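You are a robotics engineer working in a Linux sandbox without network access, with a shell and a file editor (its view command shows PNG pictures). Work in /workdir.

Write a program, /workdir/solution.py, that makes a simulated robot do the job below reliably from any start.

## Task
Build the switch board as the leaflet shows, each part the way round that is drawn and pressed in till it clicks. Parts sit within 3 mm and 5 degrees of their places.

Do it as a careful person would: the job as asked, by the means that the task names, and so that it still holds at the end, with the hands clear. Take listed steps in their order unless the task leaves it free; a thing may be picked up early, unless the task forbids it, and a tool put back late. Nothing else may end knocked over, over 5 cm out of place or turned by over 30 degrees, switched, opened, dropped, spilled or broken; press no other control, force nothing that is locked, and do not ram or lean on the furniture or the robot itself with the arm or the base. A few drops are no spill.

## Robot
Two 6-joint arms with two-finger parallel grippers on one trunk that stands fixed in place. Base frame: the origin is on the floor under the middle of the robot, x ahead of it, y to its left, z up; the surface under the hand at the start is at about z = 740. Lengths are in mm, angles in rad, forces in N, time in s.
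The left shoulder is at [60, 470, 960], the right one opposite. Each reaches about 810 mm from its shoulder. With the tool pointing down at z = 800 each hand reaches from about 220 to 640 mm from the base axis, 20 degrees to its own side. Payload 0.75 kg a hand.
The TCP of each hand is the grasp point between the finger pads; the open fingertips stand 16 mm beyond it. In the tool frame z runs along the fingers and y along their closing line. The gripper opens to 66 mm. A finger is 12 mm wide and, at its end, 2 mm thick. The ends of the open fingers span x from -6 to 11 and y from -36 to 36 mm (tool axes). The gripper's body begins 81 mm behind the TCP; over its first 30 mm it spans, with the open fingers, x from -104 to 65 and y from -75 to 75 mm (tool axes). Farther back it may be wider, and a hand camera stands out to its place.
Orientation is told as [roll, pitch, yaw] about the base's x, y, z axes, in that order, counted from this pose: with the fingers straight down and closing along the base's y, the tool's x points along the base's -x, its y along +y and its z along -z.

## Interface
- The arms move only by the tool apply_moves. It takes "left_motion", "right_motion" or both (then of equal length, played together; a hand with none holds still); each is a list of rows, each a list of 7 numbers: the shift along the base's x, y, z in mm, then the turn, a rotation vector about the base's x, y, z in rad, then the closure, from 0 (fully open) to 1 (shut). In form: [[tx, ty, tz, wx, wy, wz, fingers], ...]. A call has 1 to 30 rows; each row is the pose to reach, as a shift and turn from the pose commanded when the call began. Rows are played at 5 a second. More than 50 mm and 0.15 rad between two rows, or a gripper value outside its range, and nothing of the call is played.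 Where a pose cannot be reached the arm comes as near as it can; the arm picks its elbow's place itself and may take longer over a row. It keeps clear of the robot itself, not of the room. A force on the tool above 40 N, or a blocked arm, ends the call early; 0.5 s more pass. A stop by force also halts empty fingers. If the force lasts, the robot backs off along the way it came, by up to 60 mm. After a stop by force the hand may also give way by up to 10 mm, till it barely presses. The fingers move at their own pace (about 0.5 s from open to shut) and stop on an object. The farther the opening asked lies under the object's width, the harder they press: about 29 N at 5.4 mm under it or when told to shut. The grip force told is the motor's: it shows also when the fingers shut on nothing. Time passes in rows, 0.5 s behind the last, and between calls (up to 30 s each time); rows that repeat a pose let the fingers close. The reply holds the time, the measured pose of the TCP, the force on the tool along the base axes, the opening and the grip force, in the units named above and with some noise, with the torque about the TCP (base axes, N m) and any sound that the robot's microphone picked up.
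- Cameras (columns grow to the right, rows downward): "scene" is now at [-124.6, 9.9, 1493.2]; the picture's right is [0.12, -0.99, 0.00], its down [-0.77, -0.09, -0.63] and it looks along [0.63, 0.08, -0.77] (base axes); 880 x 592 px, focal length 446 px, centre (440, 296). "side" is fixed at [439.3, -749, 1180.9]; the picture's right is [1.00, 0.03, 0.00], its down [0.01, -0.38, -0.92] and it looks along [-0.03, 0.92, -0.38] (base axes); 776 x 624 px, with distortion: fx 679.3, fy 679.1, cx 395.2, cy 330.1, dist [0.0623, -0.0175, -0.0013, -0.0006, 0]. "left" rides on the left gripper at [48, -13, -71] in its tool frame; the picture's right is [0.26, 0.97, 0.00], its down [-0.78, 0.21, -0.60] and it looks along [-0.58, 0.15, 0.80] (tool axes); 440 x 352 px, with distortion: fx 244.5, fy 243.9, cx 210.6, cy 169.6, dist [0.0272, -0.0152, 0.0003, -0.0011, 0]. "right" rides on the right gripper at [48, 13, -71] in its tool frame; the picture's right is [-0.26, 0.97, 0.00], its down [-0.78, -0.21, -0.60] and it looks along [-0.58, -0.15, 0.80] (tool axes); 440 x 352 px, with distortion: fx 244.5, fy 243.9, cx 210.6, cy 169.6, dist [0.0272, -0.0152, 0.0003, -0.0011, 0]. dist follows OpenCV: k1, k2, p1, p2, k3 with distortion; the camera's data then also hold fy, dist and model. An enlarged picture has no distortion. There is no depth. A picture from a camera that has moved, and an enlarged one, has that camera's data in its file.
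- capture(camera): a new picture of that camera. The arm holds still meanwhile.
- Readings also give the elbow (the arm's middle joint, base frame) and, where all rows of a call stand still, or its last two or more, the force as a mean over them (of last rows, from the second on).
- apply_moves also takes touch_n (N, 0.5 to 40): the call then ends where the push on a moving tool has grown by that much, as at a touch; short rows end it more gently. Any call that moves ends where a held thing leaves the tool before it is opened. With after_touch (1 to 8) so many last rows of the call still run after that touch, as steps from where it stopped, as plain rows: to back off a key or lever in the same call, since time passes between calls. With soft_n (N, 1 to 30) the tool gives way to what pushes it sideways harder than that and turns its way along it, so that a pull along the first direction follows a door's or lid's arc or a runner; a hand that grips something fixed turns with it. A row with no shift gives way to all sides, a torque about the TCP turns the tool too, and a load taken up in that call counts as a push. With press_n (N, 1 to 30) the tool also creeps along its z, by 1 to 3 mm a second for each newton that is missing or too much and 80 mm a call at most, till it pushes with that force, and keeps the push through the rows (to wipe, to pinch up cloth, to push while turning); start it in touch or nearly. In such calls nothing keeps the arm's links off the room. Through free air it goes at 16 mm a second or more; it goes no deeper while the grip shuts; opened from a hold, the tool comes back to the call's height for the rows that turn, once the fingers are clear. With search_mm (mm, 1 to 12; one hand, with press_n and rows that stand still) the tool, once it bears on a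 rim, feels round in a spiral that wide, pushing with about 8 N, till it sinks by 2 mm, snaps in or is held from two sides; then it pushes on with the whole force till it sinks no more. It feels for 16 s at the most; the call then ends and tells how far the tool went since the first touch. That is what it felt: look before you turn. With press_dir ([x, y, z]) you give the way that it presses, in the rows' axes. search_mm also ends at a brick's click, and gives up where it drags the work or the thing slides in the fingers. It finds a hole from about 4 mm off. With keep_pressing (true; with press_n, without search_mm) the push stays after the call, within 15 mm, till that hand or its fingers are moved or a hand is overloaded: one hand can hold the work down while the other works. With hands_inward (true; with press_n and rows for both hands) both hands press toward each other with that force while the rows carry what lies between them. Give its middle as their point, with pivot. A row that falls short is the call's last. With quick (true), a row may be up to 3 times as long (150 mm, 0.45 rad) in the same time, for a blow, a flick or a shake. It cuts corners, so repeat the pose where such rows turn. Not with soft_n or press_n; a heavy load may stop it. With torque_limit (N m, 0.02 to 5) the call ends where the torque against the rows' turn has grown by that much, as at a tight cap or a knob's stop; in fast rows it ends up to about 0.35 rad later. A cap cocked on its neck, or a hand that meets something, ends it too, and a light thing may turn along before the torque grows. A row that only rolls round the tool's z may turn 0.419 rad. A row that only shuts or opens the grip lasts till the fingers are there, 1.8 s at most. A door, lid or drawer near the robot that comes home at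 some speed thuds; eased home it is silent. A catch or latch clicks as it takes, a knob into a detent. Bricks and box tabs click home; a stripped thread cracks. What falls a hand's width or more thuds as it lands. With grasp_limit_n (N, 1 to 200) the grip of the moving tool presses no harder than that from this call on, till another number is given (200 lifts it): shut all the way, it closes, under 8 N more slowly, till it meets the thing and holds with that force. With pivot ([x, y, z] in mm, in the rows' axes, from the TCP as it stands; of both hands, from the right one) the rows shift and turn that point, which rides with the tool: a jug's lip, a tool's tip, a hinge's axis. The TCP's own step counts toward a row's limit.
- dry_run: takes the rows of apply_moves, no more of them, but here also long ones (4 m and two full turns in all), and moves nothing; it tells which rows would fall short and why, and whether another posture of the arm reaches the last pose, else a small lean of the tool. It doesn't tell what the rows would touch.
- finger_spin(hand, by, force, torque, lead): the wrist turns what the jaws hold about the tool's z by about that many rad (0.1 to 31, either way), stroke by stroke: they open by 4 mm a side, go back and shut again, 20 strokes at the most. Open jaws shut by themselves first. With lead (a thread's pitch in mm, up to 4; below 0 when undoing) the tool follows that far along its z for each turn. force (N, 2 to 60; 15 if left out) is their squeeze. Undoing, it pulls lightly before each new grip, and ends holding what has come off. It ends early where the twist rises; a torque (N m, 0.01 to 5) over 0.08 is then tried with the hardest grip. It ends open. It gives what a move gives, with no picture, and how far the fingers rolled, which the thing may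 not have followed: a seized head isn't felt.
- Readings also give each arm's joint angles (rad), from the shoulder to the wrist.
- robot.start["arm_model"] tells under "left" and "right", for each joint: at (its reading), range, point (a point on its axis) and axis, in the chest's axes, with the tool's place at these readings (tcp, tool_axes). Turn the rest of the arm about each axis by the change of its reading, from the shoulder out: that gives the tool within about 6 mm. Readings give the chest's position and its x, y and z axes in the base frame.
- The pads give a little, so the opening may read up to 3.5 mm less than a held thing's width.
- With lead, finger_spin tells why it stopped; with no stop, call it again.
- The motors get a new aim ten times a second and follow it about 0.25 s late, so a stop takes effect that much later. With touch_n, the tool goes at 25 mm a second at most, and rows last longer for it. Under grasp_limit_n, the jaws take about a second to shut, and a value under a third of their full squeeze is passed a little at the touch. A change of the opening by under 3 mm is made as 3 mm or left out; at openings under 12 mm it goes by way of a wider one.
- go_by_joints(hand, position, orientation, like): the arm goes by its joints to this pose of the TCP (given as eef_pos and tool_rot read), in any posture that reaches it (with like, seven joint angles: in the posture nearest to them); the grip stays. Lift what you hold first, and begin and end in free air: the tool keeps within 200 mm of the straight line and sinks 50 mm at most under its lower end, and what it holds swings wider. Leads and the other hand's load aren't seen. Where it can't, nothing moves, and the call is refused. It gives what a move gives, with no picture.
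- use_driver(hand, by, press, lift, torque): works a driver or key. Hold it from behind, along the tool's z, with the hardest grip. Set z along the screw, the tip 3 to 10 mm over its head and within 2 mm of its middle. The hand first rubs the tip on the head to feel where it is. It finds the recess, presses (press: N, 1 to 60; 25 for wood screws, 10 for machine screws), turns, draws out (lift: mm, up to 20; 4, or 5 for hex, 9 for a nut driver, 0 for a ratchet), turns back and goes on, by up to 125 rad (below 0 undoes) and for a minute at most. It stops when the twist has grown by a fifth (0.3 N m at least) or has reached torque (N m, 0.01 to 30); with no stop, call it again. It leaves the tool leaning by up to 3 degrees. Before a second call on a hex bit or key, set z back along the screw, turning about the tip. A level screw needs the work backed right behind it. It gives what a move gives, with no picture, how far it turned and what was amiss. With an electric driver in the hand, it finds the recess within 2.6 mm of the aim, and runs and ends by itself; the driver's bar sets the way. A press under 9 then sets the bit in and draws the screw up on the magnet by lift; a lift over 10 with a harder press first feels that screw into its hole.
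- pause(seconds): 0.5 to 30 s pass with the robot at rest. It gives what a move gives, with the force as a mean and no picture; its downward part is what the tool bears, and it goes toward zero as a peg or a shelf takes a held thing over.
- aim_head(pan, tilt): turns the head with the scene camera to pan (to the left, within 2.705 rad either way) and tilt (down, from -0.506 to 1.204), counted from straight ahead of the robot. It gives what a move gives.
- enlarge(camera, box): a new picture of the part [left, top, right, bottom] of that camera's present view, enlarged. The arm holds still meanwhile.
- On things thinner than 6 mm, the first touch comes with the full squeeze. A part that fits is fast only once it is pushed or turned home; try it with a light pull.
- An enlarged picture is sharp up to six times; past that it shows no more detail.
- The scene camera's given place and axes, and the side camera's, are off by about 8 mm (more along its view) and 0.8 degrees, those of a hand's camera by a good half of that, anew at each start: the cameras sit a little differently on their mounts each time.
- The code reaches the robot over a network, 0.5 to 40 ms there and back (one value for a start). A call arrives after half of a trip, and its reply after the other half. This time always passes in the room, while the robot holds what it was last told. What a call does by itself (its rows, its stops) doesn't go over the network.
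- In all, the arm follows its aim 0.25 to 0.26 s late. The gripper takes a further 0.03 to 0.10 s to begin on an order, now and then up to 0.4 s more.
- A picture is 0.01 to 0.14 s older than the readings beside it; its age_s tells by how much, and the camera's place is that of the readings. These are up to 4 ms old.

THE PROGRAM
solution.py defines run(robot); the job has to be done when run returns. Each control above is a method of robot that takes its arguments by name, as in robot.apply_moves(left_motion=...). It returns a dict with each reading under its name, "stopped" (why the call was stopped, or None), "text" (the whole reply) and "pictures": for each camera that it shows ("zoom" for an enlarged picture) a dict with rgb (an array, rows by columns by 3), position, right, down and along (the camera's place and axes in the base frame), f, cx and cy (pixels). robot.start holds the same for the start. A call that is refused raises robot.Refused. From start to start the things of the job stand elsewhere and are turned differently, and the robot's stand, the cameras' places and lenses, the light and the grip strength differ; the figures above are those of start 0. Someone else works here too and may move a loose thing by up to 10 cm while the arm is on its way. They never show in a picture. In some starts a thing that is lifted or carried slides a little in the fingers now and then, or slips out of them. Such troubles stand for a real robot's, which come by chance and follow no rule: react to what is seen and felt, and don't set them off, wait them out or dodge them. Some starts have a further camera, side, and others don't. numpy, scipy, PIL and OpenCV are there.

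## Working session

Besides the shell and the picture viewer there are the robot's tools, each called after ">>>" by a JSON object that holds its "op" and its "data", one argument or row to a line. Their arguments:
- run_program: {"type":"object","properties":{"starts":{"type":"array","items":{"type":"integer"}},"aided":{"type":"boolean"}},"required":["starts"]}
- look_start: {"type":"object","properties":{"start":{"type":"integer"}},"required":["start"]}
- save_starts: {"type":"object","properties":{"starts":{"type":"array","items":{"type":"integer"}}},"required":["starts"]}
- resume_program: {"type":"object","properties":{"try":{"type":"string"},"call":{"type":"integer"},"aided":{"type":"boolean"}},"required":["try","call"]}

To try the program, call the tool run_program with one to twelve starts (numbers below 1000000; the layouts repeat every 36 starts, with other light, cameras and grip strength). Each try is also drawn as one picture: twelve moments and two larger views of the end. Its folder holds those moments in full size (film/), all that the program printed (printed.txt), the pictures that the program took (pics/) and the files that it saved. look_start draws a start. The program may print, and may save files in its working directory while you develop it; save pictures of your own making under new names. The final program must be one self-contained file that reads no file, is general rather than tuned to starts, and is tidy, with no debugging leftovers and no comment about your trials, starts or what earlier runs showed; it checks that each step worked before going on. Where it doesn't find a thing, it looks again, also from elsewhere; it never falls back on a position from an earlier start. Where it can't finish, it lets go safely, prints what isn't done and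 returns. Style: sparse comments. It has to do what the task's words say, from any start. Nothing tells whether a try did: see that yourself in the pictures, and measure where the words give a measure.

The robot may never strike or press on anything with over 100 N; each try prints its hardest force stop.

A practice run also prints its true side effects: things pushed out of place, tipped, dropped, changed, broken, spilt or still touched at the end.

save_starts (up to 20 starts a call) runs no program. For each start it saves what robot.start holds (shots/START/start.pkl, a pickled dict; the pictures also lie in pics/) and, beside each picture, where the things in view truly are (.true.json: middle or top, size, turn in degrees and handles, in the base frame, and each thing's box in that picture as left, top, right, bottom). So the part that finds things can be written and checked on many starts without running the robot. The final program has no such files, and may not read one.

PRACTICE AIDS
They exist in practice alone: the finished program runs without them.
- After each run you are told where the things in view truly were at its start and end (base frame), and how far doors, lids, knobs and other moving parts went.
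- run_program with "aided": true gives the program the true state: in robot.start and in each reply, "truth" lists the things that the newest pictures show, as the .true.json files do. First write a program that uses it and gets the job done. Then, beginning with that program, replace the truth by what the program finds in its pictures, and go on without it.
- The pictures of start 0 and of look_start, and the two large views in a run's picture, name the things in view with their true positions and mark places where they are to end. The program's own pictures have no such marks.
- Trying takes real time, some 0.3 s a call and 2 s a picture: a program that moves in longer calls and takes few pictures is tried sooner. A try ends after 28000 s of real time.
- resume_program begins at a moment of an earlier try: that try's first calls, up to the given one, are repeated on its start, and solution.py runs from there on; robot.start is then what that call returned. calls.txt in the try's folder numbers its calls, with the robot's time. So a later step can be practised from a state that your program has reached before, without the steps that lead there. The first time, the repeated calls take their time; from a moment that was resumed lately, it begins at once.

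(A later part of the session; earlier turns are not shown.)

```bash
cd /workdir && cat src/plan.py src/job.py
```

```text
from world import *


# ---------------------------------------------------------------- choosing grips

HOVER = 35.0
REGRIP_COST = 1.0


def handles(kind):
    """Pairs of faces to hold: middle x and y, heading, width, lowest z, room along the faces, cost."""
    across = np.pi / 2
    if kind == 'frame':
        return ([(0, 0, across, 11.4, 2.5, 45, 0)] +
                [(x, y, across, 18.1, -3.7, 8, 1) for x, y in ((74, 67.5), (74, 0), (-74, 0))] +
                [(x, y, 0, 13.9, -3.7, 8, 1.2) for x in (-ROW, ROW) for y in (-95, 95)])
    if kind == 'cover':
        return ([(0, y, across, 43.9, -3.5, 0, 0.3) for y in (-16, 16)] +
                [(77.5, y, across, 19, -3.5, 12, 0.5 + y / 200) for y in (0, 67.5)] +
                [(-77.5, y, across, 19, -3.5, 0, 0.6) for y in (-15, 15)] +
                [(x, y, 0, 15.3, -3.5, 0, 0.8 if min(x, y) > 0 else 1.1) for x in (-ROW, ROW) for y in (-98.3, 98.3)])
    if kind == 'knob':
        return [(0, 0, 0, 29, 3.5, 0, 0)]
    length, width = (SHAPES[kind].high - SHAPES[kind].low)[:2]
    z = 8.5 if 'link' in kind else 10.5 if kind == 'fuse carrier' else 21
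    diagonal = np.hypot(length, width)
    return ([(0, 0, 0, width, z, max(length / 2 - 9, 0), 0.3 * (width > length + 5)),
             (0, 0, across, length, z, max(width / 2 - 9, 0), 0.3 * (length > width + 5))] +
            [(0, 0, s * np.arctan2(length, width), diagonal, z, None, 2.5 + 1.5 * (diagonal > 56)) for s in (-1, 1)])


class Grip:
    """A pose of the tool in a part's axes."""

    def __init__(self, tool, width, cost, by_corners):
        self.tool, self.width, self.cost = tool, width, cost
        self.opening, self.squeeze = min(width + 10, 66), 9 if by_corners else 200
        self.fingers, self.hand = apply(tool, finger_points(self.opening)), apply(tool, HAND_POINTS)


@functools.cache
def grips(kind):
    shape, found = SHAPES[kind], []
    for x, y, heading, width, z, room, cost in handles(kind):
        tilts = np.radians([0, 15, 30, 40, 48, 55] + ([135] if room is not None and shape.radius < 60 else []))
        for tilt, turn, slide in itertools.product({*tilts, *-tilts}, (0, np.pi), {0, room or 0, -(room or 0)}):
            if slide * tilt <= 0:
                ahead = slide + (6 * np.sin(tilt) * abs(np.sin(tilt)) if room is None or kind == 'knob' else 0)
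                height = z + (5 * abs(np.sin(tilt)) if abs(tilt) < 2 else 2)
                tip = apply(flat(x, y, height, heading + turn), ahead * X)
                price = cost + 0.3 * abs(slide) / max(room or 0, 13) + 0.25 * tilt ** 2 + 0.15 * tilt
                found.append(Grip(hand(tip, heading + turn, tilt), width, price, room is None))
    return [grip for grip in found if shape.distance(grip.fingers).min() > 1 and shape.distance(grip.hand).min() > 6]


def strain(arm, tools):
    """How awkward each tool pose is for an arm; infinite where it, or the way down to it, is out of reach."""
    q, spare = arm.solve(np.array([tools, raised(tools, HOVER)]))
    spare = spare.min(0)
    margin = np.minimum(q - Q_LOW, Q_HIGH - q)[..., 3:].min((0, -1))
    margin = np.minimum(margin, np.minimum(q[..., 4] - 0.25, 2.8 - q[..., 2]).min(0))
    cost = 4 * np.exp(-np.maximum(spare, 0) / 9) + np.exp(-np.maximum(margin, 0) / 0.12) + 0.06 * q[0, ..., 3] ** 2
    return np.where((spare > 3) & (margin > 0.05) & (np.abs(q[0] - q[1]).max(-1) < 0.5), cost, np.inf)


def crowding(terrain, fingers, body):
    """How near the fingers and the hand come to other things; infinite where they would touch."""
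    free = (terrain.clearance(fingers, 0) > 0.5) & (terrain.clearance(body, 4) > 5)
    near = np.clip(-terrain.clearance(fingers, 4) / 4, 0, 1) + np.clip(1 - terrain.clearance(body, 12) / 14, 0, 1.5)
    return np.where(free, 0.7 * near, np.inf)


def hold_costs(arms, terrain, poses, options):
    """Cost of holding a part at each pose with each arm and grip."""
    poses = np.array(poses)
    costs = np.stack([strain(arm, poses[:, None] @ np.array([grip.tool for grip in options])) for arm in arms], 1)
    for k, grip in enumerate(options):
        rows = np.flatnonzero(np.isfinite(costs[..., k]).any(1))
        turns, shifts = np.float32(poses[rows, :3, :3].transpose(0, 2, 1)), np.float32(poses[rows, None, :3, 3])
        points = (np.float32(p) @ turns + shifts for p in (grip.fingers, grip.hand))
        costs[rows, :, k] += crowding(terrain, *points)[:, None] + grip.cost / 2
    return costs.reshape(len(poses), -1)


class Transfer:
    """The next carry on the cheapest way of a thing to its seat: there at once, or to a place for a new grip."""

    def __init__(self, arms, terrain, thing, seat, release, regrip=True):
        options, turns = grips(thing.kind), symmetries(thing.kind)
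        leans = [np.eye(4)] + [pose(turn=(x, -0.045, 0)) for x in (-0.045, 0, 0.045) if not thing.large]
        goals = [seat @ lean @ turn for lean in leans for turn in turns]
        starts = [thing.T @ turn for turn in turns]
        taking = hold_costs(arms, terrain, starts, options)
        high, low = (hold_costs(arms, terrain, raised(goals, share * release), options) for share in (1, 0.7))
        leaving = np.minimum(high + 0.8, low)
        leaving[len(turns):] += 1.5
        goals, final = goals[:len(turns)] * len(leans), len(goals)
        if regrip and (taking.min(0) + leaving.min(0)).min() > leaving.min() + REGRIP_COST + 0.4:
            places = terrain.free_places(thing, SIDES_UP[:1] if tilt_of(thing.T) < 0.6 else SIDES_UP[:5])
            if places:
                holding, onward = hold_costs(arms, terrain, places, options), leaving.min(0)
                for _ in range(3):
                    staging = holding + (holding + onward).min(1, keepdims=True) + REGRIP_COST
                    onward = np.minimum(onward, staging.min(0))
                goals, leaving = goals + places, np.vstack([leaving, staging])
        total = taking.min(0) + leaving.min(0)
        best = total.argmin()
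        self.thing, self.cost, self.terrain = thing, total[best], terrain
        self.arm, self.grip = arms[best // len(options)], options[best % len(options)]
        self.start, self.goal = starts[taking[:, best].argmin()], goals[leaving[:, best].argmin()]
        self.final = leaving[:, best].argmin() < final


def pressing_poses(kind):
    """Tool poses in a part's axes that push on it evenly, each with its opening."""
    top = {'frame': 11.7, 'cover': 0, 'regulator': 28.3, 'switch': 28.9, 'bell push': 31.5}.get(kind, SHAPES[kind].high[2])
    for heading, tilt in itertools.product(np.arange(24) * np.pi / 12, np.radians([-55, -48, -40, -30, -15, 0, 15, 30, 40, 48, 55])):
        along_x, along_y = abs(np.sin(heading)) + 1e-6, abs(np.cos(heading)) + 1e-6
        spread = {'regulator': 11, 'fuse base': min(17.5 / along_x, 8 / along_y), 'cover': 14.5 / along_x}.get(kind, 0)
        if spread < 30:
            tip = apply(flat(0, 0, top + 5 * abs(np.sin(tilt)), heading), 5 * np.cos(tilt) * np.sign(tilt) * X)
            yield hand(tip, heading, tilt), max(2 * spread - 1.4, 0), tilt ** 2 + 0.1 * tilt + 0.3 * (0 < spread < 11)


def plan_press(arms, terrain, thing, avoid):
    """The arm, the tool pose in the part's axes and the opening that suit best to press a part home."""
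    tools, openings, costs = map(np.array, zip(*pressing_poses(thing.kind)))
    placed_tools = thing.T @ tools
    tips = np.array([apply(raised(T, 1), finger_points(opening)) for T, opening in zip(placed_tools, openings)])
    costs += crowding(terrain, tips, np.array([apply(T, HAND_POINTS) for T in placed_tools]))
    for T in avoid:
        costs += 1.5 * np.exp(-np.square(tools - T)[:, :3, :3].sum((1, 2)) / 0.3)
    totals = np.array([costs + strain(arm, placed_tools) + 3 * np.exp(-np.maximum(spare, 0) / 15)
                       + 0.1 * np.abs(q - arm.q).max(1) + 0.6 * arm.parked
                       for arm in arms for q, spare in [arm.solve(placed_tools)]])
    if np.isinf(totals.min()):
        raise Setback(f'no hand can press the {thing.kind}')
    which, best = divmod(totals.argmin(), len(tools))
    return arms[which], tools[best], openings[best]


def route(arm, terrain, goal, points):
    """Joint targets that lift the hand, take it across at the lowest safe level and lower it to the goal."""
    for level in range(790, 1090, 20):
        start, end = (raised(T, max(0, level - apply(T, TIP)[2])) for T in (arm.tool, goal))
        rise, over = arm.line(arm.q, start), arm.solve(end)[0]
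        across = np.linspace(rise[-1], over, int(np.abs((over - rise[-1]) * (2, 2, 1.5, 1, 1, 1)).max() / 0.13) + 2)
        tips = np.array([apply(arm.tool_at(q), TIP) for q in across])
        dip = np.maximum(np.linspace(*tips[[0, -1], 2], len(tips)) - tips[:, 2], 0)
        across[:, 1] -= dip / norm(tips[:, :2] - shoulder(arm.side)[:2])
        room = terrain.clearance(np.array([apply(arm.tool_at(q), points) for q in across]), 12)
        if room.min() > 12:
            corners = [[q, q] if apply(T, TIP)[2] < level - 5 else [] for q, T in ((rise[-1], arm.tool), (over, goal))]
            return rise + corners[0] + list(across[1:]) + corners[1] + arm.line(over, goal, 22)
    raise Setback('there is no free way for the hand')
from plan import *


# ---------------------------------------------------------------- the job

ON_BENCH = (4, 4, 0.8, 0.01, 0.01, 0.12)
ANYHOW = (2.5, 2.5, 4, 0.08, 0.08, 0.06)
SEARCH_PATTERN = [(0, 0), (0, 0), (1.2, 0), (-1.2, 0), (0, 1.2), (0, -1.2), (2.2, 0), (-2.2, 0)]


class Job:
    def __init__(self, robot):
        self.robot, self.world, self.heard = robot, World(), collections.Counter()
        self.arms = [Arm(robot, side, self.heard) for side in SIDES]
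        self.steps = [copy.copy(step) for step in STEPS]
        self.carry = None

    def seat(self, step):
        return self.world.things[0].T @ step.place

    def others(self, thing=None):
        return solids_of(self.world.things, [thing])

    # ------------------------------------------------------------ getting about

    def travel(self, arm, goal, opening=None):
        points = [finger_points(arm.opening), finger_points(opening or 0), HAND_POINTS]
        thing = self.carry and self.carry.thing
        if thing:
            points.append(apply(self.carry.held, lattice(thing.shape.low - 3 * Z, thing.shape.high)))
        arm.parked = False
        arm.follow(route(arm, Terrain(self.world, thing), goal, np.vstack(points)), opening)

    def park(self, but=None):
        for arm in self.arms:
            if arm is not but and not arm.parked:
                aside = hand((280, -600 * SIDES[arm.side], 1030), 0, 0)
                self.travel(arm, aside) if self.world.things else arm.follow([arm.solve(aside)[0]])
                arm.parked = True

    def approach(self, arm, goal, opening):
        self.park(arm)
        self.travel(arm, goal, opening)
        return arm.locate(self.others())

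    def calibrate(self, arm):
        inward, y = SIDES[arm.side], self.world.things[0].T[1, 3] / 2
        spots = (((380, y - 180 * inward, 900), 0, 0), ((420, y - 30 * inward, 880), inward, 0.4),
                 ((480, y - 150 * inward, 880), -2.4 * inward, -0.5))
        for spot in spots:
            self.park(arm)
            self.travel(arm, hand(*spot), 66)
            if arm.mount_score < 0.45:
                arm.calibrate_camera()
            if arm.mount_score > 0.3:
                arm.locate(self.others())

    # ------------------------------------------------------------ looking

    def survey(self):
        TAG[0] = 'survey'  # DEV
        self.park()
        self.robot.aim_head(pan=0, tilt=0.9)
        view, tiles = View(self.robot.capture(camera='scene')['pictures']['scene']), []
        for spot in itertools.product((380, 630), (-540, -180, 180, 540), [BENCH_Z + 10]):
            half = 235 * view.f / apply(inv(view.T), spot)[2] * view.size / view.size[0]
            middle = np.clip(view.project(spot), half, view.size - half)
            box = [float(v) for v in np.r_[middle - half, middle + half]]
            tiles.append(View(self.robot.enlarge(camera='scene', box=box)['pictures']['zoom']))
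            LOG.append(dict(pic=1, tag='tile'))  # DEV
        self.world.survey(tiles)
        note('world', self, correction=self.world.correction)  # DEV
        print('survey: missing', self.world.missing(), 'box', self.world.things[0].T[:2, 3].round())  # DEV

    def refit(self, view, thing, sigma):
        """Corrects the pose of a thing from a hand's picture."""
        fit = search(view, [(thing.shape, np.eye(4))], thing.T, sigma, 16, self.others(thing))
        print(' fit', thing.kind, round(fit.score, 2), fit.count, deg(twist(inv(thing.T) @ fit.T)))  # DEV
        note('refit', self, kind=thing.kind, prior=thing.T, T=fit.T, score=fit.score)  # DEV
        if fit.score < 0.3:
            raise Setback(f'the {thing.kind} is not where it was')
        thing.T = fit.T

    def check_way_round(self, arm, view, thing, sigma):
        """Looks closely at a part that has look-alike turns, and tells whether it lies as was thought."""
        corners = view.project(apply(thing.T, thing.shape.corners))
        half = np.clip((np.ptp(corners, axis=0) / view.size).max() * 0.6, 0.1, 0.5) * view.size
        middle = np.clip((corners.min(0) + corners.max(0)) / 2, half, view.size - half)
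        view, others = arm.look(np.r_[middle - half, middle + half]), self.others(thing)
        fits = [Fit([view], [(thing.shape, np.eye(4))], thing.T @ turn, sigma, others) for turn in look_alikes(thing.kind)]
        scores = [fit.score + telltale_score(view, thing.kind, fit.T, others) for fit in fits]
        print(' way round', np.round(scores, 2).tolist())  # DEV
        scores[0] += 0.05
        thing.T = fits[np.argmax(scores)].T
        return np.argmax(scores) == 0

    def fit_held(self, view):
        """Corrects the pose of the carried part in the hand."""
        carry, arm = self.carry, self.carry.arm
        tips = arm.tool @ pose(TIP)
        part = [(carry.thing.shape, pose(-TIP) @ carry.held)]
        others = self.others(carry.thing) + fingers(arm.tool, arm.opening)
        sigma = (2, 0.5, 1.5, 0.03, 0.08, 0.03)
        fit = search(view, part, tips, sigma, 12, others, 2)
        if fit.score < 0.8 * carry.score:
            wider = [search(view, part, tips @ pose(turn=pitch * Y), 2 * np.array(sigma), 30, others)
                     for pitch in (-0.4, -0.2, 0, 0.2, 0.4)]
            fit = max(wider + [fit], key=lambda f: f.score + 0.05 * (f is fit))
        print('  held', round(fit.score, 2), fit.count, deg(twist(inv(tips) @ fit.T)), 'open', arm.opening)  # DEV
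        note('held', self, kind=carry.thing.kind, prior=arm.tool @ carry.held, T=fit.T @ part[0][1], score=fit.score)  # DEV
        if fit.score < 0.25:
            raise Setback(f'the {carry.thing.kind} does not show in the hand')
        carry.held, carry.score = inv(arm.tool) @ fit.T @ part[0][1], fit.score

    def fit_board(self, view, seat):
        """The seat as a hand's picture shows it."""
        carry = self.carry
        held = [(carry.thing.shape, carry.arm.tool @ carry.held)]
        board = placed(inv(seat), solids_of(self.world.fitted))
        fit = search(view, board, seat, np.repeat([1.2, 0.006], 3), 8, held, 2)
        print('  board', round(fit.score, 2), fit.count, deg(twist(inv(seat) @ fit.T)))  # DEV
        note('board', self, prior=seat, T=fit.T, score=fit.score)  # DEV
        return fit.T

    # ------------------------------------------------------------ handling

    def pick(self, carry):
        TAG[0] = 'pick'  # DEV
        arm, thing, grip = carry.arm, carry.thing, carry.grip
        before, turn = thing.middle, inv(thing.T) @ carry.start
        view = self.approach(arm, raised(carry.start @ grip.tool, HOVER), grip.opening)
        sigma = (3, 3, 3, 0.02, 0.02, 0.03) if thing.large else ON_BENCH if thing.upright else ANYHOW
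        self.refit(view, thing, sigma)
        if thing.kind in TELLTALES and not thing.large and not self.check_way_round(arm, view, thing, sigma):
            return False
        if norm(thing.middle - before) > 5:
            return False
        carry.start = thing.T @ turn
        goal = carry.start @ grip.tool
        goal = arm.within_reach(goal, apply(goal, TIP))
        arm.lower(goal, 0.7 if thing.large else 1.0)
        miss = gap(goal, arm.tool, TIP)
        print(' at grip', deg(miss))  # DEV
        if norm(miss[:3]) > 4:
            raise Setback(f'the fingers did not get round the {thing.kind}')
        arm.grip(0, grasp_limit_n=grip.squeeze)
        print(' opening', arm.opening, 'of', round(grip.width, 1))  # DEV
        if abs(arm.opening + 1 - grip.width) > 3.5:
            arm.grip(max(grip.opening, arm.opening + 6))
            raise Setback(f'the fingers missed the {thing.kind}')
        offset = twist(inv(arm.tool) @ carry.start @ grip.tool) * (1, 0, 1, 0, 1, 0)
        carry.held, carry.score, self.carry = pose(offset[:3], offset[3:]) @ inv(grip.tool), 0.6, carry
        arm.lift(25)
        return True

    def bring(self, place):
        """Takes the carried part to a pose in free air and measures it there."""
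        carry, arm = self.carry, self.carry.arm
        self.travel(arm, place @ inv(carry.held))
        self.fit_held(arm.locate(self.others(carry.thing), [(carry.thing.shape, arm.tool @ carry.held)]))

    def holding_at(self, place):
        return self.carry.arm.within_reach(place @ inv(self.carry.held), place[:3, 3])

    def let_go(self):
        carry, arm, self.carry = self.carry, self.carry.arm, None
        carry.thing.T = arm.tool @ carry.held
        arm.grip(carry.grip.opening)
        arm.lift(HOVER)

    def set_down(self, place):
        TAG[0] = 'set'  # DEV
        carry, arm = self.carry, self.carry.arm
        self.bring(raised(place, HOVER))
        arm.move(self.holding_at(raised(place, 5)), 10)
        arm.move(self.holding_at(raised(place, -1.5)), 3, free=False)
        print(' set down', deg(gap(place, arm.tool @ carry.held)))  # DEV
        self.let_go()
        carry.thing.T = place

    def lowest_hold(self, step, seat):
        """The height over the seat down to which the hand has room."""
        carry = self.carry
        tool = seat @ inv(carry.held)
        tips = np.vstack([finger_points(opening) for opening in (carry.grip.width, carry.grip.opening)])
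        return max(1.5, 1 - carry.terrain.clearance(apply(tool, tips), 0),
                   4 - carry.terrain.clearance(apply(tool, HAND_POINTS), 4))

    def insert(self, step):
        TAG[0] = 'insert'  # DEV
        carry, arm = self.carry, self.carry.arm
        seat = carry.goal
        self.bring(raised(seat, step.entry + 22))
        seat = carry.goal
        for offset in SEARCH_PATTERN:
            low = self.lowest_hold(step, carry.goal)
            if low > max(step.entry - 2, step.release + 1.5):
                raise Setback(f'the {step.kind} has shifted too far in the fingers')
            arm.move(self.holding_at(raised(seat, step.entry + 8)), 6)
            view = arm.look()
            self.fit_held(view)
            seat = self.fit_board(view, carry.goal)
            ahead = unit(view.T[:3, 2] * (1, 1, 0))
            target = pose(offset[0] * ahead + offset[1] * np.cross(Z, ahead)) @ seat
            self.line_up(target, step.entry + 3)
            arm.move(self.holding_at(raised(target, max(low, step.entry - 9) - 1)), 2.5, free=False)
            for force in (2, 4, 6):
                print('  down', offset, deg(twist(inv(seat) @ arm.tool @ carry.held)), 'low', round(low, 1))  # DEV
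                if (inv(seat) @ arm.tool @ carry.held)[2, 3] < max(low + 1, step.entry - 5):
                    break
                arm.move(self.holding_at(raised(target, step.entry - 4)), force=-force * Z, free=False)
            view = arm.look()
            self.fit_held(view)
            there = inv(self.fit_board(view, seat)) @ arm.tool @ carry.held
            print('  there', deg(twist(there)))  # DEV
            if there[2, 3] < max(step.entry - 2.5, low) and norm(there[:2, 3]) < 2.5:
                if there[2, 3] > low + 3:
                    arm.move(raised(arm.tool, low + 1 - there[2, 3]), 3, free=False)
                self.let_go()
                carry.thing.T = raised(carry.goal, 2)
                return
            arm.lift(14, 5)
        raise Setback(f'the {step.kind} does not go in')

    def line_up(self, target, height):
        carry, arm = self.carry, self.carry.arm
        for attempt in range(6):
            arm.move(self.holding_at(raised(target, height - 0.3 * attempt)), 4)
            miss = twist(inv(target) @ arm.tool @ carry.held)
            print('   line', deg(miss))  # DEV
            if norm(miss[:2]) + 0.6 * carry.thing.shape.radius * abs(miss[5]) < 0.55 + 0.1 * attempt:
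                return

    def press(self, thing, tried):
        """Pushes a part with the fingertips, harder and harder, and tells whether it clicked."""
        TAG[0] = 'press'  # DEV
        arm, tool, opening = plan_press(self.arms, Terrain(self.world, thing), thing, tried)
        tried.append(tool)
        goal = thing.T @ tool
        print(' press', arm.side, 'tilt', round(np.degrees(np.arccos(-tool[2, 2]))), 'spare', round(float(arm.solve(goal)[1])))  # DEV
        self.approach(arm, raised(goal, 22), opening)
        arm.lower(raised(goal, 3), 1.5)
        arm.move(goal, 3, free=False)
        clicks = self.heard['snap']
        for force in (4, 8, 12, 15, 18, 20, 22, 24):
            if self.heard['snap'] > clicks or norm(gap(goal, arm.tool, TIP)[:2]) > 7:
                break
            sunk = gap(arm.tool, goal, TIP)[2]
            arm.follow([arm.solve_near(raised(goal, sunk - 1), arm.q)], force=-force * Z, free=False)
            print('  push', force, deg(gap(arm.tool, goal, TIP)), arm.force)  # DEV
        arm.follow([arm.q], free=False)
        arm.lift(25)
        return self.heard['snap'] > clicks

    # ------------------------------------------------------------ the steps

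    def standing_in(self, step):
        """The loose part that stands in the place of a step, if any."""
        for thing in self.world.loose:
            there = inv(self.seat(step)) @ thing.T
            turned = wrap(yaw_of(there), 2 * np.pi / len(symmetries(step.kind)))
            if (thing.kind == step.kind and norm(there[:2, 3]) < 3.5 and there[2, 3] < step.entry - 1.5
                    and tilt_of(there) < 0.2 and abs(turned) < 0.2):
                return thing

    def choose(self, step):
        def carry_of(thing, regrip):
            return Transfer(self.arms, Terrain(self.world, thing), thing, self.seat(step), step.release, regrip)

        things = [thing for thing in self.world.loose if thing.kind == step.kind]
        if not things:
            raise Setback(f'no {step.kind} is in sight')
        for thing in sorted(things, key=lambda thing: carry_of(thing, False).cost):
            carry = carry_of(thing, True)
            if np.isfinite(carry.cost):
                print('CARRY', step.kind, describe(carry), 't', self.arms[0].reply['time_s'])  # DEV
                return carry
        raise Setback(f'no grip takes the {step.kind} to its place')

    def advance(self, step, tried):
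        """Does the next thing that a step needs."""
        thing = self.standing_in(step)
        if thing:
            if self.press(thing, tried):
                step.thing, thing.T = thing, self.seat(step)
                self.world.fitted.append(thing)
            return
        carry = self.choose(step)
        if self.pick(carry):
            self.insert(step) if carry.final else self.set_down(carry.goal)
            self.refit(carry.arm.locate(self.others(carry.thing)), carry.thing, ANYHOW)

    def recover(self):
        """Gets the hand free and looks over the bench again."""
        carry = self.carry
        if carry and carry.arm.opening > carry.grip.width - 5:
            try:
                carry.arm.lift(20)
                self.set_down(carry.start)
            except Setback as setback:
                print(setback)
        if self.carry:
            self.let_go()
        self.survey()

    def build(self):
        self.survey()
        for arm in self.arms:
            self.calibrate(arm)
        for step in self.steps:
            tried = []
            print('STEP', step.kind, step.place[:2, 3])  # DEV
            for _ in range(6):
                try:
                    self.advance(step, tried)
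                except Setback as setback:
                    print('SETBACK', setback)
                    if 'no grip' in str(setback): break  # DEV
                    self.recover()
                if step.thing:
                    break
            if not step.thing and step.kind == 'frame': return  # DEV


def deg(g): return np.r_[g[:3], np.degrees(g[3:])].round(1)  # DEV
def note(what, job, **k): LOG.append(dict(note=what, things=[(t.kind, t.T, t in job.world.fitted) for t in job.world.things if not (job.carry and job.carry.thing is t)], **k))  # DEV
def describe(t): return f"{t.arm.side} cost {t.cost:.2f} w {t.grip.width:.0f} tilt {np.degrees(np.arccos(-t.grip.tool[2,2]))*np.sign(-t.grip.tool[2,0]+1e-9):.0f} tip {apply(t.grip.tool,TIP).round()} spare {t.arm.solve(t.start@t.grip.tool)[1]:.0f},{t.arm.solve(t.goal@t.grip.tool)[1]:.0f} {'FINAL' if t.final else 'stage '+str(t.goal[:2,3].round())}"  # DEV


def run(robot):
    np.set_printoptions(precision=1, suppress=True, linewidth=200)  # DEV
    job = Job(robot)
    try:
        job.build()
        job.park()
    except Exception:  # DEV
        import traceback; print(traceback.format_exc())  # DEV
    import pickle; pickle.dump(LOG, open('log.pkl', 'wb'))  # DEV
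    print(' ' * 1500)  # DEV
    print('not done:', [step.kind for step in job.steps if not step.thing])
```

```bash
cd /workdir && cat src/survey.py; cat lv.py; cat brief.py; cat ins.py
```

```text
from arm import *


# ---------------------------------------------------------------- the bench seen from the head

FAR_LEFT, EXTENT = np.array([900.0, 840.0]), np.array([720.0, 1680.0])
FINE, COARSE = 0.6, 4
GLOSSY = [PAINTS.index(paint) for paint in ('red', 'brass', 'grey', 'steel')]


def grow(image, radius):
    disc_kernel = cv2.getStructuringElement(cv2.MORPH_ELLIPSE, (2 * radius + 1,) * 2)
    return cv2.dilate(np.uint8(image) if image.dtype == bool else image, disc_kernel)


def tone(rgb):
    """Log brightness and two colour axes."""
    level = rgb.mean(-1) + 25
    return np.stack([np.log(level), (rgb[..., 0] - rgb[..., 2]) / level / 1.41,
                     (2 * rgb[..., 1] - rgb[..., 0] - rgb[..., 2]) / level / 2.45], -1)


def likeness(seen, expected, shade=0.3, tint=0.045):
    spread = tint + 0.3 * np.maximum(norm(expected[..., 1:]) - 0.12, 0)
    miss = seen - expected
    return np.exp(-0.5 * ((miss[..., 0] / shade) ** 2 + (norm(miss[..., 1:]) / spread) ** 2) ** 2 / 4)


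def stitch(tiles):
    """Joins pictures from one place into that of a camera that looks straight down."""
    eye = tiles[0].T[:3, 3]
    size = (EXTENT[::-1] / FINE).round().astype(int)
    cy, cx = (FAR_LEFT - eye[:2]) / FINE
    picture = dict(f=(eye[2] - BENCH_Z) / FINE, cx=cx, cy=cy, right=-Y, down=-X, along=-Z, position=eye)
    total = np.zeros((size[1], size[0], 4), np.float32)
    for tile in tiles:
        corners = np.array([(0, 0), (1, 0), (1, 1), (0, 1)]) * tile.size
        rays = tile.rays(corners)
        there = np.array([cx, cy]) - 0.5 + picture['f'] * rays[:, 1::-1] / rays[:, 2:]
        weight = np.outer(*(np.clip(np.minimum(np.arange(n), np.arange(n)[::-1]), 0, 30) for n in tile.size[::-1]))
        layers = np.dstack([tile.rgb, np.ones_like(weight)]).astype(np.float32) * weight[..., None].astype(np.float32)
        total += cv2.warpPerspective(layers, cv2.getPerspectiveTransform(np.float32(corners), np.float32(there)), size)
    return dict(picture, rgb=total[..., :3] / np.maximum(total[..., 3:], 1e-3))


class Overview(View):
    """The whole bench in one picture."""

    def __init__(self, tiles, correction):
        super().__init__(stitch(tiles), blur=0.3)
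        self.T = correction @ self.told
        small = cv2.resize(self.rgb, None, fx=1 / COARSE, fy=1 / COARSE, interpolation=cv2.INTER_AREA)
        seen = tone(small)
        middle = small[len(small) // 3:, small.shape[1] // 3:-small.shape[1] // 3].reshape(-1, 3)
        middle = middle[middle.any(1)]
        green = tone(middle)[:, 2]
        usual = local = np.median(middle[green > np.percentile(green, 70)], axis=0)
        for shade in (0.5, 0.3, 0.3, 0.25):
            weight = likeness(seen, tone(np.minimum(local, 255)), shade) ** 2
            level, weight = (cv2.GaussianBlur(x, (0, 0), 20) + 0.002 for x in (small[..., 0] / usual[0] * weight, weight))
            local = usual * (level / weight)[..., None]
        self.bare = likeness(seen, tone(np.minimum(local, 255)), 0.6) > 0.4
        wide = cv2.morphologyEx(np.uint8(self.bare), cv2.MORPH_OPEN, np.ones((9, 9)))
        self.bench = cv2.fillConvexPoly(wide, cv2.convexHull(cv2.findNonZero(wide)), 1) > 0
        for _ in range(3):
            weight = (self.bench * likeness(seen, tone(np.minimum(local, 255)), 0.25) ** 2)[..., None]
            blurred = cv2.GaussianBlur(np.dstack([small * weight, weight]), (0, 0), 16)
            local = (blurred[..., :3] + 0.002 * usual) / (blurred[..., 3:] + 0.002)
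        self.bare = self.bench & (likeness(seen, tone(local), 0.6) > 0.4)
        self.light = local / COLOURS[0]
        self.like = np.array([self.resembles(seen, k, COLOURS[k] * self.light, (0.65, 1)) for k in range(len(PAINTS))])
        self.small = small

    @staticmethod
    def resembles(seen, paint, lit, shades=(1,)):
        """Likeness to a paint, which may be in shade or in glare."""
        glare = np.where(np.isin(paint, GLOSSY), 0.8, 0.15)[..., None]
        variants = [lit * shade for shade in shades] + [lit + share * glare * (245 - lit) for share in (0.5, 1)]
        trust = [1] * len(shades) + [0.8, 0.6]
        return np.max([w * likeness(seen, tone(np.float32(np.minimum(v, 250))), tint=0.06) for w, v in zip(trust, variants)], 0)

    def ground(self, pixels, z):
        rays = self.rays(np.atleast_2d(pixels))
        return self.T[:3, 3] + rays * ((z - self.T[2, 3]) / rays[:, 2:])

    def covered(self, things, margin):
        """The coarse pixels that these things cover."""
        cover = np.zeros(self.bare.shape, np.uint8)
        for shape, T in things:
            for solid in shape.solids:
                outline = cv2.convexHull(np.int32(16 * ((self.project(apply(T, solid)) + 0.5) / COARSE - 0.5)))
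                cv2.fillConvexPoly(cover, outline, 1, shift=4)
        return grow(cover, margin) > 0

    def unexplained(self, things):
        """The coarse pixels that do not show these things."""
        v, u = np.nonzero(self.covered(things, 1))
        paint = cast(things, self.T[:3, 3], self.rays((np.c_[u, v] + 0.5) * COARSE - 0.5))[1]
        explained = np.float32(self.covered([(s, T) for s, T in things if s.radius < 60 and T[2, 3] < BATTEN_Z], 1))
        explained[v, u] += (paint == 0) | (self.like[paint, v, u] > 0.2)
        return cv2.blur(np.minimum(explained, 1), (5, 5)) < 0.6

    def guesses(self, shape, stances, where, count):
        """The poses, among the stances shifted over the marked pixels, whose colours match best."""
        step = max(1, int(shape.radius / 40))
        spots = np.argwhere(where[::step, ::step])[:, ::-1] * step
        cells = (spots // (40 + 40 * step)) @ (1, 100)
        line = np.arange(-1.3 * shape.radius, 1.3 * shape.radius, max(2.4, shape.radius / 14)) / (FINE * COARSE)
        offsets = np.stack(np.meshgrid(line, line), -1).reshape(-1, 2).round().astype(int)
        best, choice = np.zeros(len(spots)), np.zeros(len(spots), int)

        def standing(stance, spot):
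            middle = apply(stance, shape.middle)
            return pose(self.ground((spot + 0.5) * COARSE - 0.5, middle[2])[0] - middle) @ stance

        for cell in np.unique(cells):
            members = np.flatnonzero(cells == cell)
            centre = spots[members].mean(0)
            rays = self.rays((centre + offsets + 0.5) * COARSE - 0.5)
            index = np.clip(offsets[:, None] + spots[members], 0, self.size // COARSE - 1) @ (1, where.shape[1])
            scores = []
            for stance in stances:
                paint = cast([(shape, standing(stance, centre))], self.T[:3, 3], rays)[1]
                used = grow((paint > 0).reshape(len(line), -1), 1).ravel() > 0
                share = np.float32(np.unique(paint[used])[:, None] == paint[used])
                area = share.sum(1)
                match = share @ self.like.take(paint[used, None] * where.size + index[used]) / area[:, None]
                scores.append(np.exp(np.average(np.log(match + 0.1), 0, area / np.sqrt(area + 30))))
            best[members], choice[members] = np.max(scores, 0), np.argmax(scores, 0)
        while count and len(best) and best.max() > 0.25:
            k, count = best.argmax(), count - 1
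            yield standing(stances[choice[k]], spots[k])
            best[norm(spots - spots[k]) * FINE * COARSE < 0.6 * shape.radius] = 0

    def colour_match(self, shape, T, others):
        """How well each paint of a thing shows where it should, from 0 to 1."""
        corners = self.project(apply(T, shape.corners))
        step = max(2, int(shape.radius / 30))
        u, v = np.meshgrid(*(np.arange(int(a), int(b), step) for a, b in zip(corners.min(0), corners.max(0))))
        pixels = np.c_[u.ravel(), v.ravel()]
        pixels = pixels[self.shows(pixels)]
        _, paint, normal, owner = cast([(shape, T)] + others, self.T[:3, 3], self.rays(pixels))
        (u, v), paint, normal = pixels[owner == 0].T, paint[owner == 0], normal[owner == 0]
        lit = shaded(paint, normal) * self.light[v // COARSE, u // COARSE]
        weight = np.bincount(paint)[paint] ** -0.7
        return weight @ self.resembles(tone(self.rgb[v, u]), paint, lit) / (weight.sum() + 1e-9)

    def examine(self, kind, T, sigma, others, start=None):
        """The part as it best fits near a pose, with the quality of that fit."""
        thing = Thing(kind, T)
        reaches, spacing = ((20, 12, 6, 3, 2), 8) if thing.large else ((8, 4, 2), 3)
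        fit = Fit([self], [(thing.shape, np.eye(4))], T, sigma, others, start, reaches, spacing)
        thing.T, thing.quality = fit.T, fit.score * self.colour_match(thing.shape, fit.T, others) * min(1, fit.count / 50)
        if kind in TELLTALES and thing.quality > 0.1:
            thing.quality *= 0.87 + 0.2 * telltale_score(self, kind, fit.T, others)
        return thing

    def identify(self, kinds, T, sigma, others):
        """Examines a rough pose of the first kind, then the look-alikes of what is found there."""
        thing = self.examine(kinds[0], T, sigma, others)
        if thing.quality < 0.4 and not thing.large:
            pivot = pose(apply(T, thing.shape.middle))
            starts = [pivot @ flat(0, 0, 0, a) @ inv(pivot) @ T for a in (-0.6, -0.3, 0.3, 0.6)]
            thing = best_of([thing] + [self.examine(kinds[0], T, sigma, others, start) for start in starts])
            thing = self.examine(kinds[0], T, sigma, others, thing.T)
        if thing.quality < 0.14:
            return [thing]
        return [self.examine(kind, T @ turn, sigma, others, thing.T @ turn) for kind in kinds for turn in look_alikes(kind)]

    def detect(self, kinds, stances, sigma, where, others, settle):
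        """Finds as many parts of each kind as the list names."""
        streams = {kind: self.guesses(SHAPES[kind], stances[kind], where, 30) for kind in dict.fromkeys(kinds)}
        sites, chosen = [], []

        def site_at(point, quality):
            return next((s for s in sites if best_of(s).quality > quality and best_of(s).distance(point) < 4), None)

        for patience, (kind, stream) in itertools.product(range(5), streams.items()):
            lacking = kinds.count(kind) - sum(t.kind == kind and t.quality > 0.3 - 0.03 * patience for t in chosen)
            family = [kind] + [k for k in streams if k != kind and any({k, kind} <= f for f in FAMILIES)]
            fresh = (T for T in stream if not site_at(apply(T, SHAPES[kind].middle), 0.42))
            for T in itertools.islice(fresh, lacking and lacking + 2):
                found = self.identify(family, settle(SHAPES[kind], T), sigma, others)
                if best_of(found).quality > 0.14:
                    site = site_at(best_of(found).middle, 0)
                    site.extend(found) if site else sites.append(found)
            options = [[best_of([t for t in site if t.kind == k] + [Thing(k, None)]) for site in sites] for k in kinds]
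            pairs = linear_sum_assignment([[t.quality ** 2 for t in row] for row in options], maximize=True)
            chosen = [options[i][k] for i, k in zip(*pairs) if options[i][k].quality > 0.14]
        return chosen


def best_of(things):
    return max(things, key=lambda thing: thing.quality)
from bundle import *
from job import *
import glob,time
np.set_printoptions(precision=1)
class Run:
    def __init__(s,name):
        s.L=pickle.load(open(f'runs/{name}/log.pkl','rb')); files=sorted(glob.glob(f'runs/{name}/pics/*_zoom.png'),key=lambda f:int(f.split('/')[-1].split('_')[0]))
        s.looks=[e for e in s.L if 'pic' in e]
        if len(files)!=len(s.looks): print('pics',len(files),'looks',len(s.looks))
        for k,(e,f) in enumerate(zip(s.looks,files)): e['file']=f
        for k,e in enumerate(s.looks): e['k']=k
        for e in s.L:
            if 'pic' in e: last=e; e['notes']={}
            elif 'note' in e: last['notes'][e['note']]=e
    def view(s,k):
        e=s.looks[k]; p=e['pic']
        v=View(dict(p,rgb=cv2.imdecode(p['rgb'],1)) if isinstance(p,dict) else load(e['file']))
        if 'T' in e: v.T=e['T']; mask(v,fingers(e['tool'],e['opening']),2)
        return v
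    def fix(s,k):
        """view in the axes that its notes use"""
        e=s.looks[k]; v=s.view(k); tool=e.get('after',e['tool']); v.T=tool@inv(e['tool'])@v.T; return v,tool
    def overlay(s,k,scale=2,crop=None):
        e=s.looks[k]; v,tool=s.fix(k); n=e['notes']; F=fingers(tool,e['opening']); im=None; held=[]
        for key in ('held','refit'):
            if key in n: held=[(SHAPES[n[key]['kind']],n[key]['T'])]; world=[(SHAPES[a],T) for a,T,f in n[key]['things'] if T is not n[key]['prior']]; im=draw(v,held,F+world,scale)
        if 'board' in n: b=n['board']; im=draw(v,placed(b['T']@inv(b['prior']),[(SHAPES[a],T) for a,T,f in b['things'] if f]),F+held,scale,(0,255,255),im)
        if im is None: im=cv2.resize(v.rgb.astype(np.uint8),None,fx=scale,fy=scale)
        im=cv2.resize(im,(int(440*scale),int(352*scale))); cv2.putText(im,str(k),(5,25),0,.8,(255,255,0),2); return im
    def find(s,kind,note='board'): return [e['k'] for e in s.looks if note in e['notes'] and any(n.get('kind')==kind for n in e['notes'].values())]
import sys,glob,re
for d in sorted(sum([glob.glob(f'runs/{a}*' if '_' not in a else f'runs/{a}') for a in sys.argv[1:]],[]),key=lambda d:int(d.split('start')[1])):
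    print('==',d); out=[]
    for l in open(d+'/printed.txt'):
        s=l.strip()
        if s.startswith('STEP'): out.append(re.sub(r'\s+',' ',s[5:]).replace('. ',' ').replace('.]',']')+': ')
        elif not out: continue
        elif s.startswith('CARRY'): out[-1]+='C' if 'FINAL' in s else 'S'
        elif s.startswith('there'): out[-1]+='i'
        elif s.startswith('press'): out[-1]+='P'
        elif s.startswith('heard'): out[-1]+='*' if s=='heard: snap' else '<'+s[7:]+'>'
        elif s.startswith('SETBACK'): out[-1]+='{'+s[8:48]+'}'
        elif s.startswith('survey') and '[]' not in s: out[-1]+='('+s[16:].split(' box')[0]+')'
        elif 'Error' in s or s.startswith('not done'): out.append(s)
    print('  '.join(o.split(': ')[-1] if re.fullmatch(r'.*: S?Ci{1,2}P\*',o) else '\n'+o+'\n' for o in out).replace('\n  \n','\n').strip())
import sys,glob,re
rows=[]
for d in sorted(sum([glob.glob(f'runs/{a}*' if '_' not in a else f'runs/{a}') for a in sys.argv[1:]],[])):
    for blk in open(d+'/printed.txt').read().split('CARRY ')[1:]:
        h=blk.split('\n')[0]
        if 'FINAL' not in h or 'there' not in blk: continue
        m=re.match(r'(.*) (left|right) cost \S+ w (\d+) tilt (\S+)',h); f=lambda s:' '.join(f'{float(x):4.1f}' for x in s.split())
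        held=re.findall(r'held (\S+) \d+ \[(.*?)\]',blk); th=re.findall(r'there \[(.*?)\]',blk)
        rows.append(f"{m[1][:8]:8} {d.split('start')[1]:>2} {m[2][0]} w{m[3]} t{m[4]:>3} n{len(th)} held {float(held[0][0]):.2f} [{f(held[0][1])}] last [{f(th[-1])}]")
print('\n'.join(sorted(rows)))
```

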